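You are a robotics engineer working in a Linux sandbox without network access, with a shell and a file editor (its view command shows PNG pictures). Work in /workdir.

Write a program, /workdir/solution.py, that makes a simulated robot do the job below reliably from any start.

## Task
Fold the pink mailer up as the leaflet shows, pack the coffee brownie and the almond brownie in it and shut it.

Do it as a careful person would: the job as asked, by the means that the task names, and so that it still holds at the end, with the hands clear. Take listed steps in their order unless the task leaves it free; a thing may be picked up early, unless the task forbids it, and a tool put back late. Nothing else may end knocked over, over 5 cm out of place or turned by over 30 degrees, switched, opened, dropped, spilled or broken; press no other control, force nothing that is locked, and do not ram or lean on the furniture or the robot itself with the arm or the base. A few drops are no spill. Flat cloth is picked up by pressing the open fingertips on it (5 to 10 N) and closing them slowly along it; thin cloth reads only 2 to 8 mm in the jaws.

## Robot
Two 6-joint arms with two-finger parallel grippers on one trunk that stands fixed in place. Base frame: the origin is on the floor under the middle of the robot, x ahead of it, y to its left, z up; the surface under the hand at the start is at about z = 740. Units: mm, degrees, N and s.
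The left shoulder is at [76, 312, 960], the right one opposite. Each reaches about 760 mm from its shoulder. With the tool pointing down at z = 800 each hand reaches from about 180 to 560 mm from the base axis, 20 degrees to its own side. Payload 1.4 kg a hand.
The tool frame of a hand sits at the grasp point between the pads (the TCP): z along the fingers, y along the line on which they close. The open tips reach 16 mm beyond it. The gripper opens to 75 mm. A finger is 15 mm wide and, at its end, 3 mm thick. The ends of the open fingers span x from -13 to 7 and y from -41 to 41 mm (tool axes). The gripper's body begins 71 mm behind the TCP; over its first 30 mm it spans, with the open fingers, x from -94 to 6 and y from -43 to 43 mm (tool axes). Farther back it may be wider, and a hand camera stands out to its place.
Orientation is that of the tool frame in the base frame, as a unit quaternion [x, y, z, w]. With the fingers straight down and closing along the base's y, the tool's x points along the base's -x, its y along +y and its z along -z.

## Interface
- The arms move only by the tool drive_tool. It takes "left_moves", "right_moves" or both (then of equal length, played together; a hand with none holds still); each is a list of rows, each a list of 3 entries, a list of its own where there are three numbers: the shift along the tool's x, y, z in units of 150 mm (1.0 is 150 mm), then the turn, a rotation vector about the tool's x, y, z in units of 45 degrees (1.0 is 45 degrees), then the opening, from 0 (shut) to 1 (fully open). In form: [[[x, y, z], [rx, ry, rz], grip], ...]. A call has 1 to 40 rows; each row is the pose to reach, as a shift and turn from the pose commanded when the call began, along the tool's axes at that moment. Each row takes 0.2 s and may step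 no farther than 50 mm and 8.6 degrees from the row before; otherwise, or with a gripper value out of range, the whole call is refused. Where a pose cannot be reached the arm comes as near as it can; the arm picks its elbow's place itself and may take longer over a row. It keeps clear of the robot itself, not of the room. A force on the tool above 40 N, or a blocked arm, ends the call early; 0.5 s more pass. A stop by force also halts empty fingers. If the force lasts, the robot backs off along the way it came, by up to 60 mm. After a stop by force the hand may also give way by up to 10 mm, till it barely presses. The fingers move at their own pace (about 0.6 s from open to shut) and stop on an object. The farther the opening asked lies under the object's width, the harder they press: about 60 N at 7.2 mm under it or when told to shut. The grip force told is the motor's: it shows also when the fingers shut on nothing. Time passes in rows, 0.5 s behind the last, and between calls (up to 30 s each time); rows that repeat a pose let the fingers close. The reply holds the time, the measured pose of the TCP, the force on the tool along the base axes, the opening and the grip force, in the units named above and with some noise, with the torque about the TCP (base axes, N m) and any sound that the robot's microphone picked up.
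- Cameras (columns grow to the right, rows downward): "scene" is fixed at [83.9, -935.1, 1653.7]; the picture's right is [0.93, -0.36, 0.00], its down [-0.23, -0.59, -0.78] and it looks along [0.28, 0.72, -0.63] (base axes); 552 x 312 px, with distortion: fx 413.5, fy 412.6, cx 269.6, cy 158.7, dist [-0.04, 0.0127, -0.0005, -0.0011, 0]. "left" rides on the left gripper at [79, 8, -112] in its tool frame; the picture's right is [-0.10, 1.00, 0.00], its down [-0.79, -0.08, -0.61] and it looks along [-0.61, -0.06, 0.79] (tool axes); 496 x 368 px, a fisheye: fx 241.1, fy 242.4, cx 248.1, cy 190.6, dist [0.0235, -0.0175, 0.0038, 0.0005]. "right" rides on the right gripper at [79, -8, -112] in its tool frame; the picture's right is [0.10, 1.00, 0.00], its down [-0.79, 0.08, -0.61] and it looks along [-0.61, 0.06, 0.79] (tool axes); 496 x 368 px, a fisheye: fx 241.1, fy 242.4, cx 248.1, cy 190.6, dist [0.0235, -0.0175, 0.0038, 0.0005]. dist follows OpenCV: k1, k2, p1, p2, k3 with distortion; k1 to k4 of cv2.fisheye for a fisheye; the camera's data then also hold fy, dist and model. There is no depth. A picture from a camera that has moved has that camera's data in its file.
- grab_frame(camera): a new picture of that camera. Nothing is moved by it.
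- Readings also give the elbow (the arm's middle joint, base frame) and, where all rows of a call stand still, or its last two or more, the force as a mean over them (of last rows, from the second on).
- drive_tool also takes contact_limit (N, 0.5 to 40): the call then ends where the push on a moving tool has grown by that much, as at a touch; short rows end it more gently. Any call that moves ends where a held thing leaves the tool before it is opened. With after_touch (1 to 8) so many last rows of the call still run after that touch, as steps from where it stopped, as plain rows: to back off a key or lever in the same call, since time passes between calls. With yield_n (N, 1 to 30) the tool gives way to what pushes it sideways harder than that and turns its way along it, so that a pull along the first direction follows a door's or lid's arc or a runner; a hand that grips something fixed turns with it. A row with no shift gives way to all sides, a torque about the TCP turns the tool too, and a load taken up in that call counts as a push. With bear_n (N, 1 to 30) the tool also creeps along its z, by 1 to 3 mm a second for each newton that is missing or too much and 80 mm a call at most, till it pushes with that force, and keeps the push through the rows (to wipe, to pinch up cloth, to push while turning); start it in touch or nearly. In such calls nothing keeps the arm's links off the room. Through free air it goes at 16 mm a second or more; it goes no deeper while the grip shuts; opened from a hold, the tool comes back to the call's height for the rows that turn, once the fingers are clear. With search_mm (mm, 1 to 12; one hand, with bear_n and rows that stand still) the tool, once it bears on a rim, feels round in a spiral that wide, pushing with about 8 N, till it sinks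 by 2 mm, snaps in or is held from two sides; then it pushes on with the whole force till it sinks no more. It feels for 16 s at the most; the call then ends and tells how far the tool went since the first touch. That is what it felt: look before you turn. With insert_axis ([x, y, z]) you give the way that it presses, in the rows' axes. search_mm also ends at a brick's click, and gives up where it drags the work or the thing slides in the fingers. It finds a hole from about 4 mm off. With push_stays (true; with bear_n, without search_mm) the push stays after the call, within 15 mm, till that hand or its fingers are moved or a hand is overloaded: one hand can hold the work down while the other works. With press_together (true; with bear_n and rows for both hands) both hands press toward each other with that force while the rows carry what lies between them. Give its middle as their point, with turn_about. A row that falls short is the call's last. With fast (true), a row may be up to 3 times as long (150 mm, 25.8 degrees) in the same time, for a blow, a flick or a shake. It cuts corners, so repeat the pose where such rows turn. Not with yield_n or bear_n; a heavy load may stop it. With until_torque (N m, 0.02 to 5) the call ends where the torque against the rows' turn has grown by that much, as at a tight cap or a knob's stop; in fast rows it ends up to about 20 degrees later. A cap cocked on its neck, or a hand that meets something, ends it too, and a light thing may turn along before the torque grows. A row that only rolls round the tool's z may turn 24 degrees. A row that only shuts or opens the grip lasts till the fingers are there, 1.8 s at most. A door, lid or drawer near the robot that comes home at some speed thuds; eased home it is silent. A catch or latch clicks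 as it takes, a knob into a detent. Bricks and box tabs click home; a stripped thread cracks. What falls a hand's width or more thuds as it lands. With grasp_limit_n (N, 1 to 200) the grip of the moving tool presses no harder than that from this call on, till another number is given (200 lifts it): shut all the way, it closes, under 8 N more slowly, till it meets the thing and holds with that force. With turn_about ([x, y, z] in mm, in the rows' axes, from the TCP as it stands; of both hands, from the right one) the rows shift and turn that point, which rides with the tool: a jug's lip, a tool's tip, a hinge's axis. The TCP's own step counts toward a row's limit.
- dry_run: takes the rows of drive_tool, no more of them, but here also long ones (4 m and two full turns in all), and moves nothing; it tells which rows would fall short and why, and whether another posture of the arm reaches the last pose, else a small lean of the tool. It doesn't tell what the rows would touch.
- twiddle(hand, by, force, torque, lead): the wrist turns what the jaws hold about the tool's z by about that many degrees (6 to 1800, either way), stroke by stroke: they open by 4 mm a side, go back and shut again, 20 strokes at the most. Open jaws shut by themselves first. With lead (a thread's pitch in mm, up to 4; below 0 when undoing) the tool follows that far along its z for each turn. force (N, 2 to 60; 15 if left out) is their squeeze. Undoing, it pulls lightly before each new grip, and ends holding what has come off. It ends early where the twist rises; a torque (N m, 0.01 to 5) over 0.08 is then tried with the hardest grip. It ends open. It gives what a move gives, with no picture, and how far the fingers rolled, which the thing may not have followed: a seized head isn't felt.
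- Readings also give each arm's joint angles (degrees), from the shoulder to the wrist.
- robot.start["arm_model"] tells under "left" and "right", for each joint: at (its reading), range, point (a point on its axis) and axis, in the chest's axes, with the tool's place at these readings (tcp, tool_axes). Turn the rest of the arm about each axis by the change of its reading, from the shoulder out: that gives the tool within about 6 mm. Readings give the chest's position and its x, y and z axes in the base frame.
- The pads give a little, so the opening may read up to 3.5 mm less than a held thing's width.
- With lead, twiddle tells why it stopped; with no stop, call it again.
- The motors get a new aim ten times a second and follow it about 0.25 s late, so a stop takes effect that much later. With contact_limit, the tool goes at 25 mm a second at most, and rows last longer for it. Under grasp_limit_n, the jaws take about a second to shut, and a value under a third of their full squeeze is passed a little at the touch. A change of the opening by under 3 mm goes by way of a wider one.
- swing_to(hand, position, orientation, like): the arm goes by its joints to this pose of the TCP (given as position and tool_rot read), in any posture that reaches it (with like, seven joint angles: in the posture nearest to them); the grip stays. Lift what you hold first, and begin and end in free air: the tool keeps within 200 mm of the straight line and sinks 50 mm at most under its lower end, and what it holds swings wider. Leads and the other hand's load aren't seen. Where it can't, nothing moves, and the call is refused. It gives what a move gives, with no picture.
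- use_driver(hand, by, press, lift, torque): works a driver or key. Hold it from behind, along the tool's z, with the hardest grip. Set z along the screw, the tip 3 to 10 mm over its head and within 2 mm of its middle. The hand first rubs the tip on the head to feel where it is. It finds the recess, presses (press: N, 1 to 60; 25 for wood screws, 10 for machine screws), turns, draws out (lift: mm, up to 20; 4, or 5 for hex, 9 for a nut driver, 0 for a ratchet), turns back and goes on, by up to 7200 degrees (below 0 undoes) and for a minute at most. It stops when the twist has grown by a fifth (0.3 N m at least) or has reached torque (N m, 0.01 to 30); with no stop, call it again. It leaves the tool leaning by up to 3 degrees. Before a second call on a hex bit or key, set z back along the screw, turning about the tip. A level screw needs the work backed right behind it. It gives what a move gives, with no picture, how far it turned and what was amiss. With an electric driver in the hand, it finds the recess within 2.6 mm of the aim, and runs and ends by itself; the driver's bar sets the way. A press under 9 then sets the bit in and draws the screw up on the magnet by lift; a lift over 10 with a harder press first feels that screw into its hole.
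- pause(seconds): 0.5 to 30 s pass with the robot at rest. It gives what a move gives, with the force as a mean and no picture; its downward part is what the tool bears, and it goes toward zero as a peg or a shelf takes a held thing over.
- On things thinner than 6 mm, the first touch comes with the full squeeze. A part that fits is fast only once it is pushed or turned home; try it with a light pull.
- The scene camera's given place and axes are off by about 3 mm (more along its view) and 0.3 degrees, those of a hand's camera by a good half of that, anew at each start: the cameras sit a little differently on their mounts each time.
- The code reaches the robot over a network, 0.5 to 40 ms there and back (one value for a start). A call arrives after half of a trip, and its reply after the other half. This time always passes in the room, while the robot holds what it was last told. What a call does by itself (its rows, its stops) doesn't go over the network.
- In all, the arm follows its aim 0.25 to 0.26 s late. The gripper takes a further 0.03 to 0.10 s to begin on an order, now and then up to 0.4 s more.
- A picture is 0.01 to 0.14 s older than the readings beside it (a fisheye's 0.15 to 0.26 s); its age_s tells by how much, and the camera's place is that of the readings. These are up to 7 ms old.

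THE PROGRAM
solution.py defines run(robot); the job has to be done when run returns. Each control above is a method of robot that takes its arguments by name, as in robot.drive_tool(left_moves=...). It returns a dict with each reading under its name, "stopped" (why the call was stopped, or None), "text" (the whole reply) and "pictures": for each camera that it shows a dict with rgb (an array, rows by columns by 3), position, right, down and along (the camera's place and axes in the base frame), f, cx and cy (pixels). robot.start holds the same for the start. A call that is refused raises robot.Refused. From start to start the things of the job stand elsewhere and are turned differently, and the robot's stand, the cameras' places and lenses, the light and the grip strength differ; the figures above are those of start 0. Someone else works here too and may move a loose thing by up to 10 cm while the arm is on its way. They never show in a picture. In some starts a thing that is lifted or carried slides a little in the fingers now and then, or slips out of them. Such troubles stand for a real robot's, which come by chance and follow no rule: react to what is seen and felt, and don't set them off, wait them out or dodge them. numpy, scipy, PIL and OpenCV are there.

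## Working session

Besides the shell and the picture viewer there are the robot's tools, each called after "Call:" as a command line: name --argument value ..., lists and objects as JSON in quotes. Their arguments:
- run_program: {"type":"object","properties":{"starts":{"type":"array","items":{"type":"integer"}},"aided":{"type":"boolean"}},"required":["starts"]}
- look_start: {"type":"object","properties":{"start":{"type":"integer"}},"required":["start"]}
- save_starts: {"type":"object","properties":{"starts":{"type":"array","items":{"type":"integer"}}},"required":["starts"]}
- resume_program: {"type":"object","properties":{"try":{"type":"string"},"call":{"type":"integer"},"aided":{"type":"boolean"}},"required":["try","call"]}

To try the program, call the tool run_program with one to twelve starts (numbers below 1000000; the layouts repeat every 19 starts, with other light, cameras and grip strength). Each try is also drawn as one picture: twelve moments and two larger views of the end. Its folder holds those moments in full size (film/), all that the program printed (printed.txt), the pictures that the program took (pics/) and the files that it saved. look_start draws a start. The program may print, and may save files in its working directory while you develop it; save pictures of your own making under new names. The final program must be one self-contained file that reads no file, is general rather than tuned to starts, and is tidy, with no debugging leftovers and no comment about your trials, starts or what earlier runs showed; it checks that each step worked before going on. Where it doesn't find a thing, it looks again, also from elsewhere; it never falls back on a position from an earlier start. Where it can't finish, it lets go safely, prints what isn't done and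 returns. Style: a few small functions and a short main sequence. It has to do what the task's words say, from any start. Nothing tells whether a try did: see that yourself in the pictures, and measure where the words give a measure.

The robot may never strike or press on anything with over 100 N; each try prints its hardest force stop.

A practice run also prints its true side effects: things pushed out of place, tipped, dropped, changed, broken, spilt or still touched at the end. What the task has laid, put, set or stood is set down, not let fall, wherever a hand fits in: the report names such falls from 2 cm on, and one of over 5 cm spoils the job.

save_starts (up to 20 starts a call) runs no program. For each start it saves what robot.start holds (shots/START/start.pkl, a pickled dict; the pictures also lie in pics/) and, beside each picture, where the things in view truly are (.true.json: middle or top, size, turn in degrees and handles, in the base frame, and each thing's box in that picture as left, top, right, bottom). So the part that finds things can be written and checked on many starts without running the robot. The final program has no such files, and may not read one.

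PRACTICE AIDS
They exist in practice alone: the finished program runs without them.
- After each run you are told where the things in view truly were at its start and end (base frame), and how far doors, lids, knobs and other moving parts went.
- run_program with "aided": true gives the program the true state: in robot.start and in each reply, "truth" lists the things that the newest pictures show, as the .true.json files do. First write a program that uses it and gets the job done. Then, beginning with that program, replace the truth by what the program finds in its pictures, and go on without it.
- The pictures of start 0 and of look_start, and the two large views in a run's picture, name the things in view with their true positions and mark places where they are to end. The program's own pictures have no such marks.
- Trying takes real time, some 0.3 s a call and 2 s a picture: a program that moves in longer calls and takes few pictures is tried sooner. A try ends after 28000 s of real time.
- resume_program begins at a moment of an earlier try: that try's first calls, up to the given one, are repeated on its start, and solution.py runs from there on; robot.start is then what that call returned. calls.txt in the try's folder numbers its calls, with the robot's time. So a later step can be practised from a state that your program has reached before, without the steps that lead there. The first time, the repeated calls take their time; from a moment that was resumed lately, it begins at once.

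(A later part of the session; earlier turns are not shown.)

```bash
cd /workdir; cat dev/p8_pack.py dev/p9_lid.py dev/harness.py dev/mk.py dev/e1.py dev/util.py
```

```text
# ---------------------------------------------------------------- the brownies

def grasp_of(arm, brownie):
    """The better of the two upright grasps across a brownie, and how far it stays within the joints' limits."""
    path = Path(arm, brownie, PAD)
    grasps = [spot([0, 0, 10], camera=camera) for camera in (0, 180)]
    rooms = [min(arm.room(path.frame @ pose(Z * up) @ grasp @ path.tool) for up in (0, 80)) for grasp in grasps]
    return grasps[np.argmax(rooms)], max(rooms)


def pick(hands, arm, brownie):
    grasp, _ = grasp_of(arm, brownie)
    hands.place(Path(arm, brownie, PAD).jaws(75).swing(pose(Z * 90) @ grasp).to(pose(Z * 30) @ grasp, pace=20), within=2.5)
    hands.place(Path(arm, brownie, PAD).to(grasp, pace=6))
    hands.play(Path(arm, brownie, PAD).jaws(0, 6), grasp_limit_n=20)
    report(hands, 'gripped', 'scene')
    hands.play(Path(arm, brownie, PAD).by(Z * 28, pace=10).wait(1))
    report(hands, 'lifted', 'scene')
    return arm.gap > 30


def put(hands, arm, v):
    down = spot([0, v, 11], camera=0)
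    hands.play(hands.path(arm, PAD).swing(pose([230, -20 - v, 28]) @ down).to(pose([165, -20 - v, 85]) @ down, pace=22))
    hands.place(hands.path(arm, PAD).to(pose([0, -v / 3, 85]) @ down, pace=25).to(pose(Z * 22) @ down, pace=14), within=2.5)
    report(hands, 'in box', 'scene')
    hands.play(hands.path(arm, PAD).to(down, push=-Z * 2, pace=4).wait(2))
    report(hands, 'down', 'scene')
    hands.play(hands.path(arm, PAD).jaws(45, 4).to(push=[0, 0, 0]).by(Z * 25, pace=8).by([0, -v / 2, 70], pace=18))
    report(hands, 'out', 'scene')
# ---------------------------------------------------------------- the lid

LOWERED, PROPPED = 130, 133


def on_lid(hands, panel, slant, bend=0):
    """The pose of a wing or the tuck when the lid stands at this slant."""
    back = np.interp(slant, (85, 120), (85, 90))
    return folded(panel, {"back": back, "lid": slant - back, panel: bend})


def at_wing(hands, bend, slant, out=0):
    """The pose of the jaws astride a wing, or so far drawn back from it."""
    along = [-cos(48), -sin(48), 0]
    return on_lid(hands, ("wing", 1), slant, bend) @ pose([WING + 22, 190, 0], facing(along, -Y)) @ pose(-Z * out)


def fold_wings(hands):
    """Each hand takes a wing and turns it in; together they lower the lid till the wings are between the walls."""
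    first = hands.angles["back"] + hands.angles["lid"]
    hands.place(*[hands.path(arm, PAD).jaws(66).swing(at_wing(hands, 22, first + 4, 90)).to(at_wing(hands, 22, first + 2, 55), pace=15)
                  for arm in hands.both], within=2.5)
    hands.play(*[hands.path(arm, PAD).to(at_wing(hands, 22, first), pace=10).jaws(6, 3).jaws(0, 3) for arm in hands.both], grasp_limit_n=25)
    report(hands, 'gripped', 'scene')
    paths = [hands.path(arm, PAD) for arm in hands.both]
    for bend, slant in ((40, 78), (60, 82), (78, 88), (88, 98), (93, 108), (94, 119), (93, LOWERED)):
        for path in paths:
            path.to(at_wing(hands, bend, slant), push=-Z * 0.7, pace=10)
    hands.play(*[path.wait(2) for path in paths])
    report(hands, 'lowered', 'scene')


def leave_wing(hands, arm):
    hands.play(hands.path(arm, PAD).jaws(30, 3).to(at_wing(hands, 88, LOWERED), push=[0, 0, 0]).to(at_wing(hands, 84, LOWERED - 4, 75), pace=14)
               .to(leaning([220, -75, 130], 50, -35)))
    report(hands, 'left the wing', 'scene')


def prop_lid(hands, arm):
    """Lays the closed fingers across the rim, where they stop the wing's edge and so the lid."""
    prop = leaning([86, -40, 62], 43, 0, 180)
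    hands.place(hands.path(arm, TOE).jaws(0).swing(pose([70, -10, 30]) @ prop).to(pose([28, 0, 10]) @ prop, pace=14), within=2)
    hands.play(hands.path(arm, TOE).to(pose(Z * 6) @ prop, pace=6).to(prop, push=-Z * 8, pace=2).wait(1))
    report(hands, 'propped', 'scene')


def pinch_tuck(hands, path, bend, slant, push):
    """Brings the near fingertip to the outside of the tuck and the far one, once it reaches, as far down the lid."""
    reach, tilt = table(bend, (0, 48, 14), (60, 45, 8), (90, 43, 3), (130, 40, 3))
    gap = min(75, 2 * reach * cos(bend / 2) + 3)
    near = apply(on_lid(hands, "tuck", slant, bend), [10, LID + reach, -2])
    return path.jaws(gap).to(jaws_at(near, max(tilt, slant + bend / 2 - 180)) @ pose(-Y * gap / 2), push=push, pace=7)


def jaws_at(p, tilt):
    """A pose with the jaws closing across the lid's front edge, tilted towards the robot."""
    return pose(p, turn(X * tilt) @ leaning(p, 12)[:3, :3])


def tuck_in(hands, arm):
    """The jaws squeeze the tuck against the propped lid, then steer it behind the front wall."""
    def step(tag):
        nonlocal path
        if STEP:
            hands.play(path); report(hands, tag, 'scene'); path = hands.path(arm)

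    other = hands.other(arm)
    leave_wing(hands, arm)
    start = pinch_tuck(hands, hands.path(arm), -16, LOWERED - 2, None).T
    hands.place(hands.path(arm).jaws(75).swing(pose([130, -10, 10]) @ start).to(pose([40, 0, 15]) @ start).to(start, pace=12), within=2.5)
    hands.play(pinch_tuck(hands, hands.path(arm), 2, LOWERED, -Z * 0.4).wait(1))
    report(hands, 'on tuck', 'scene')
    leave_wing(hands, other)
    prop_lid(hands, other)
    more = np.zeros(3)
    for bend in (10, 22, 36, 52, 68, 84, 100, 115, 130):
        axes = on_lid(hands, "tuck", PROPPED, bend)[:3, :3]
        force = np.array([0, 0.3 + bend / 110, min(3.9, 0.8 + bend / 7)]) + more
        path = pinch_tuck(hands, hands.path(arm), bend, PROPPED, axes @ force)
        hands.play(path.wait(1))
        more += 0.5 * (arm.felt() @ path.frame[:3, :3] @ axes - force) * [0, 1, 1]
        report(hands, f'{bend} {more}', 'scene')
    hands.play(hands.path(arm).to(push=[0, 0.5, -1.5], rows=3))
    hands.play(hands.path(other, TOE).to(push=[0, 0, 0]).by([35, 0, 3], pace=9).by([50, 0, 30]))
    report(hands, 'unpropped', 'scene')
    path = hands.path(arm)
    for slant in (142, 150, 156, 161):
        pinch_tuck(hands, path, 130, slant, [0, -0.3, -1.8])
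        step(f'{slant}')
    for slant, gap, tilt in ((162, 40, 27), (164, 54, 8), (170, 70, 0), (177, 70, -6), (183, 70, -8)):
        far = apply(on_lid(hands, "tuck", slant), [10, LID - 40, -2])
        path.jaws(gap).to(jaws_at(far, tilt) @ pose(Y * gap / 2), push=-Z * 3.5, pace=7)
        step(f'{slant}')
    hands.play(path.to(push=-Z * 7).wait(2))
    report(hands, 'pressed', 'scene')
    hands.play(lift_off(hands, arm, 60))
    report(hands, 'lid free', 'scene')
# ---- development harness
import pickle, time, base64, sys, os, traceback
np.set_printoptions(precision=1, suppress=True, linewidth=200)
LOGF = None
def log(*a):
    global LOGF
    if LOGF is None: LOGF = open('log.txt', 'w')
    print(*a, file=LOGF, flush=True)
class Spy:
    def __init__(s, robot, n=0):
        s.robot, s.start, s.Refused, s.n, s.truth, s.shots, s.hands, s.t = robot, robot.start, robot.Refused, n, {}, [], None, 0
        s.note(robot.start)
    def note(s, r):
        s.fresh = {t['name'].replace('pink mailer ', ''): t for t in r.get('truth') or []}
        s.truth.update(s.fresh); s.t = r.get('t', s.t)
    def __getattr__(s, name):
        def call(**k):
            r = getattr(s.robot, name)(**k); s.n += 1; s.note(r)
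            if r.get('stopped'): log(f'  #{s.n} STOPPED', r['stopped'][:110])
            extra = [l for l in r['text'].split('\n') if l and not l.startswith(('left_', 'right_', 'chest', 't:', 'left joints', 'right joints', 'taken', 'stops so far', 'stopped in'))]
            if extra and name != 'dry_run': log(f'  #{s.n} t={s.t}', extra)
            if name == 'grab_frame':
                p = r['pictures'][k['camera']]; cam = Camera(p); arm = getattr(s.hands, k['camera'], None)
                T = cam.pose if arm is None else arm.camera_pose(arm.angles, arm.lead, inv(arm.reading) @ cam.pose, arm.error)
                s.shots.append(dict(n=s.n, cam=k['camera'], pic=p, pose=T, truth=dict(s.fresh), tools={a.name: (a.place, a.gap) for a in s.hands.both}, box=getattr(s.hands,'box',None)))
            return r
        return call
    def dump(s): pickle.dump(s.shots, open('shots.pkl', 'wb'))
SHORT = {'front wall': 'F', 'back wall': 'B', 'lid': 'Lid', 'tuck flap': 'Tk'}
def angles(spy):
    f = lambda n: SHORT.get(n) or ''.join(w[0] for w in n.split()).replace('l', 'L', 1).replace('r', 'R', 1) if n[0] in 'lr' else SHORT.get(n, n)
    m = spy.fresh.get('pink mailer')
    now = {f(n): round(t['now']) for n, t in sorted(spy.fresh.items()) if 'now' in t}
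    if m: now['box'] = '%d,%d,%d,%d' % (*m['centre'][:2], m['yaw'], m['tilt'])
    old = vars(spy).setdefault('told', {}); new = {k: v for k, v in now.items() if (v != old.get(k) if k == 'box' else abs(v - old.get(k, 0)) > 1)}; old.update(new)
    return ' '.join(f'{k}={v}' for k, v in new.items())
def felt(a):
    J = slopes(lambda q: apply(a.forward(q), a.point), a.q)[1]; C = J @ np.diag(180 / np.pi / STIFFNESS) @ J.T
    return a.push + np.linalg.solve(C, apply(a.aim, a.point) - apply(a.place, a.point))
def report(hands, tag, cam=None):
    spy = hands.robot
    if cam: hands.look(cam)
    B = inv(hands.box)
    log(f'#{spy.n} {tag}:', angles(spy) if cam else '', *[f'| {a.name[0]} tip{ints(apply(B @ a.place, a.point))} off{ints(B[:3, :3] @ (apply(a.place, a.point) - apply(a.aim, a.point)))} F{ints(B[:3, :3] @ felt(a))} g{a.gap:.0f}/{getattr(hands, "reply", {}).get(a.name + "_grasp_force", 0):.0f}N' for a in hands.both if a.place[2, 3] < 960 and moved(a)])
def moved(a):
    old = getattr(a, 'reported', None); now = np.r_[a.place[:3, 3], a.gap, a.push]
    if old is None or abs(now - old).max() > 1.5: a.reported = now; return True
def ints(v): return '(' + ','.join(str(int(round(x))) for x in v) + ')'
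def checkpoint(hands, tag):
    spy = hands.robot
    state = {k: v for k, v in vars(hands).items() if k not in ('robot', 'left', 'right', 'both', 'reply', 'play', 'give_up')}
    pickle.dump(dict(n=spy.n, state=state, arms=[vars(a) for a in hands.both]), open(f'ck_{tag}.pkl', 'wb')); log(f'== checkpoint {tag} call {spy.n} t={spy.t}')
RESUME = None
def begin(robot):
    ck = pickle.loads(base64.b64decode(RESUME)) if RESUME else None
    spy = Spy(robot, ck['n'] if ck else 0)
    if not ck:
        hands = Hands(spy)
    else:
        hands = Hands.__new__(Hands); hands.robot = spy; vars(hands).update(ck['state'])
        hands.both = hands.left, hands.right = Arm.__new__(Arm), Arm.__new__(Arm)
        for a, v in zip(hands.both, ck['arms']): a.point = TIP; vars(a).update(v)
    spy.hands = hands
    return hands
def true_box(spy):
    T = spy.truth; m = T['pink mailer']; P = []; Q = []
    for n, p in {'left front ear': (-122.3, -91.8), 'right front ear': (122.3, -91.8), 'left back ear': (-122.3, 91.8), 'right back ear': (122.3, 91.8), 'left inner wall': (-199.2, 0), 'right inner wall': (199.2, 0), 'lid': (0, 184.6), 'front wall': (0, -92.9), 'back wall': (0, 93), 'pink mailer': (0, 0), 'left outer wall': (-130, 0), 'right outer wall': (130, 0)}.items():
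        if n in T: P.append(complex(*p)); Q.append(complex(*T[n]['centre'][:2]))
    P, Q = np.array(P), np.array(Q); r = ((Q - Q.mean()) * np.conj(P - P.mean())).sum(); r /= abs(r); c = Q.mean() - r * P.mean()
    return pose([c.real, c.imag, 741.5], turn(Z * np.degrees(np.angle(r))))
LONG = {'front': 'front wall', 'back': 'back wall', 'lid': 'lid', 'tuck': 'tuck flap', **{(k, s): w + ' ' + n for s, w in ((1, 'right'), (-1, 'left')) for k, n in {'front ear': 'front ear', 'back ear': 'back ear', 'wing': 'lid wing', 'outer': 'outer wall', 'rim': 'wall top', 'inner': 'inner wall'}.items()}}
def locate(hands, guess=None):
    if globals().get('DRY'):
        if guess is not None: hands.box = guess
        return
    hands.look('scene'); T = hands.robot.fresh
    if 'pink mailer' not in T: log('  not in view'); return
    hands.angles = {n: hands.robot.truth.get(LONG[n], {}).get('now', getattr(hands, 'angles', {}).get(n, 0)) for n in LONG}
    Q, A = [], []
    for n, p, a in [('front wall', -1j * END, -1), ('back wall', 1j * END, 1), ('right outer wall', SIDE, -1j), ('left outer wall', -SIDE, 1j)]:
        if n in T: Q.append((complex(*T[n]['pivot'][:2]), p)); A.append(complex(*T[n]['axis'][:2]) / a)
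    Q.append((complex(*T['pink mailer']['centre'][:2]), 0)); A.append(np.exp(1j * np.radians(T['pink mailer']['yaw'])))
    r = np.mean(A); r /= abs(r); c = np.mean([q - r * p for q, p in Q])
    hands.box = pose([c.real, c.imag, 741.5], turn(Z * np.degrees(np.angle(r)))); log(f'  located {c.real:.1f} {c.imag:.1f} {np.degrees(np.angle(r)):.1f}', angles(hands.robot))
def run(robot):
    t0 = time.time(); hands = begin(robot)
    try: experiment(hands)
    except Exception: log(traceback.format_exc()); print(traceback.format_exc()[-600:])
    hands.robot.dump(); log('wall', round(time.time() - t0), 'sim', hands.robot.t)
def traced(hands, n, cam='scene', least=12):
    """long paths are played n rows at a time, with a report after each part"""
    def play(*paths, **o):
        count = max(len(p.rows) for p in paths)
        if count < least or not any(r[2].any() and r[2][2] > -12 for p in paths for r in p.rows): return Hands.play(hands, *paths, **o)
        rows = [p.wait(count - len(p.rows)).rows for p in paths]
        for i in range(0, count, n):
            for p, r in zip(paths, rows): p.rows = r[i:i + n]
            if not Hands.play(hands, *paths, **o): return False
            report(hands, f'row {i + n}', cam)
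            if hasattr(hands, 'give_up') and hands.give_up(): raise NotDone('given up')
        return True
    if n: hands.play = play
    else: vars(hands).pop('play', None)
#!/usr/bin/env python3
"""mk.py experiment [run checkpoint]: builds solution.py for a development run"""
import sys,glob,base64,pickle
src=''.join(open(f).read() for f in sorted(glob.glob('/workdir/dev/p[0-9]*_*.py')))+open('/workdir/dev/harness.py').read()+open(f'/workdir/dev/{sys.argv[1]}.py').read()
if len(sys.argv)>2:
    f=glob.glob(f'/workdir/runs/{sys.argv[2]}*/ck_{sys.argv[3]}.pkl')[0]; b=open(f,'rb').read()
    src=src.replace('RESUME = None','RESUME = %r'%base64.b64encode(b).decode()); print('resume',f.split('/')[-2],'call',pickle.loads(b)['n'])
compile(src,'solution.py','exec'); open('/workdir/solution.py','w').write(src)
def at(hands, p, along=-Z, camera=-Y):
    """tool pose with the fingertips at p in the box frame"""
    R = facing(along, camera); return hands.box @ pose(np.asarray(p, float) - R @ TIP, R)
def park(arm): return pose([250, -430 * arm.side, 930], facing(-Z, -X))
def experiment(hands):
    L, R = hands.both; hands.box = true_box(hands.robot)
    hands.place(Path(L).jaws(0).swing(park(L)), Path(R).jaws(0).swing(park(R)), within=9)
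    for arm in hands.both:
        s = arm.side
        for p, along, cam in [((s*60,0,150),(0,0,-1),(0,-1,0)), ((s*150,20,110),(-s*.5,0,-1),(s,-.5,0)), ((s*40,-60,110),(0,.6,-1),(0,-1,0)), ((-s*30,60,100),(-s*.3,.2,-1),(-s*.3,-1,0)),((s*90,110,110),(-s*.1,.1,-1),(s,.2,0)), ((s*120,-30,100),(s*.2,-.1,-1),(s*.5,-1,0))]:
            T = at(hands, p, along, cam)
            if arm.room(T) < 0: log('skip', p, arm.joints_for(T)); continue
            n = hands.robot.n; hands.place(Path(arm).swing(T).wait(2)); before = arm.place; short = arm.q - arm.angles
            ok = sight(hands, arm, hands.box); log(arm.name, ok, 'calls', hands.robot.n - n - 1, 'short', short, 'change', apart(before, arm.place))
        log(arm.error); log(arm.drag)
        hands.place(Path(arm).swing(park(arm)), within=9)
    checkpoint(hands, 'cal')
    # side views of the right gripper
    hands.place(Path(R).swing(at(hands, (30, 0, 60), -Z, (0, -1, 0))), Path(L).swing(at(hands, (-130, 0, 60), (1, 0, -.8), (0, 0, 1))) if L.room(at(hands, (-130, 0, 60), (1, 0, -.8), (0, 0, 1))) > 0 else Path(L).swing(at(hands, (-130, 0, 60), -Z, (-1, 0, 0))))
    report(hands, 'side', 'left')
    hands.place(Path(R).swing(at(hands, (30, 0, 60), -Z, (1, 0, 0)))); report(hands, 'side', 'left')
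    hands.place(Path(R).swing(at(hands, (30, 0, 60), -Z, (0, -1, 0))), Path(L).swing(park(L)))
    # stiffness
    hands.place(Path(R).to(at(hands, (30, 0, 8))))
    for F in [(0,0,0), (0,0,-5), (0,0,-10), (0,0,-15), (0,0,-20), (0,0,-15), (0,0,-10), (0,0,-5), (0,0,0)]:
        hands.play(Path(R).to(at(hands, (30, 0, 1.5)), push=F, pace=4).wait(3)); report(hands, f'press {F}')
        log('     ', R.inverse(R.command) - R.angles, hands.reply['right_moment'])
    hands.place(Path(R).by(Z * 80))
import sys,json,pickle,glob,os
sys.path.insert(0,'/workdir/dev')
import numpy as np, cv2
np.set_printoptions(precision=1,suppress=True,linewidth=200)
def load(*names):
    g={}
    exec('\n'.join(open(f'/workdir/dev/{n}.py').read() for n in names),g)
    return g
def picture(path):
    d=json.load(open(path[:-4]+'.json')); d['rgb']=cv2.imread(path)[:,:,::-1].copy(); return d
def truth(s):
    T={}
    for c in ['scene','right','left']:
        for t in json.load(open(f'/workdir/shots/{s}/pics/000_{c}.true.json'))['things']: T[t['name']]=t
    return T
def start(s): return pickle.load(open(f'/workdir/shots/{s}/start.pkl','rb'))
from mont import mont
```

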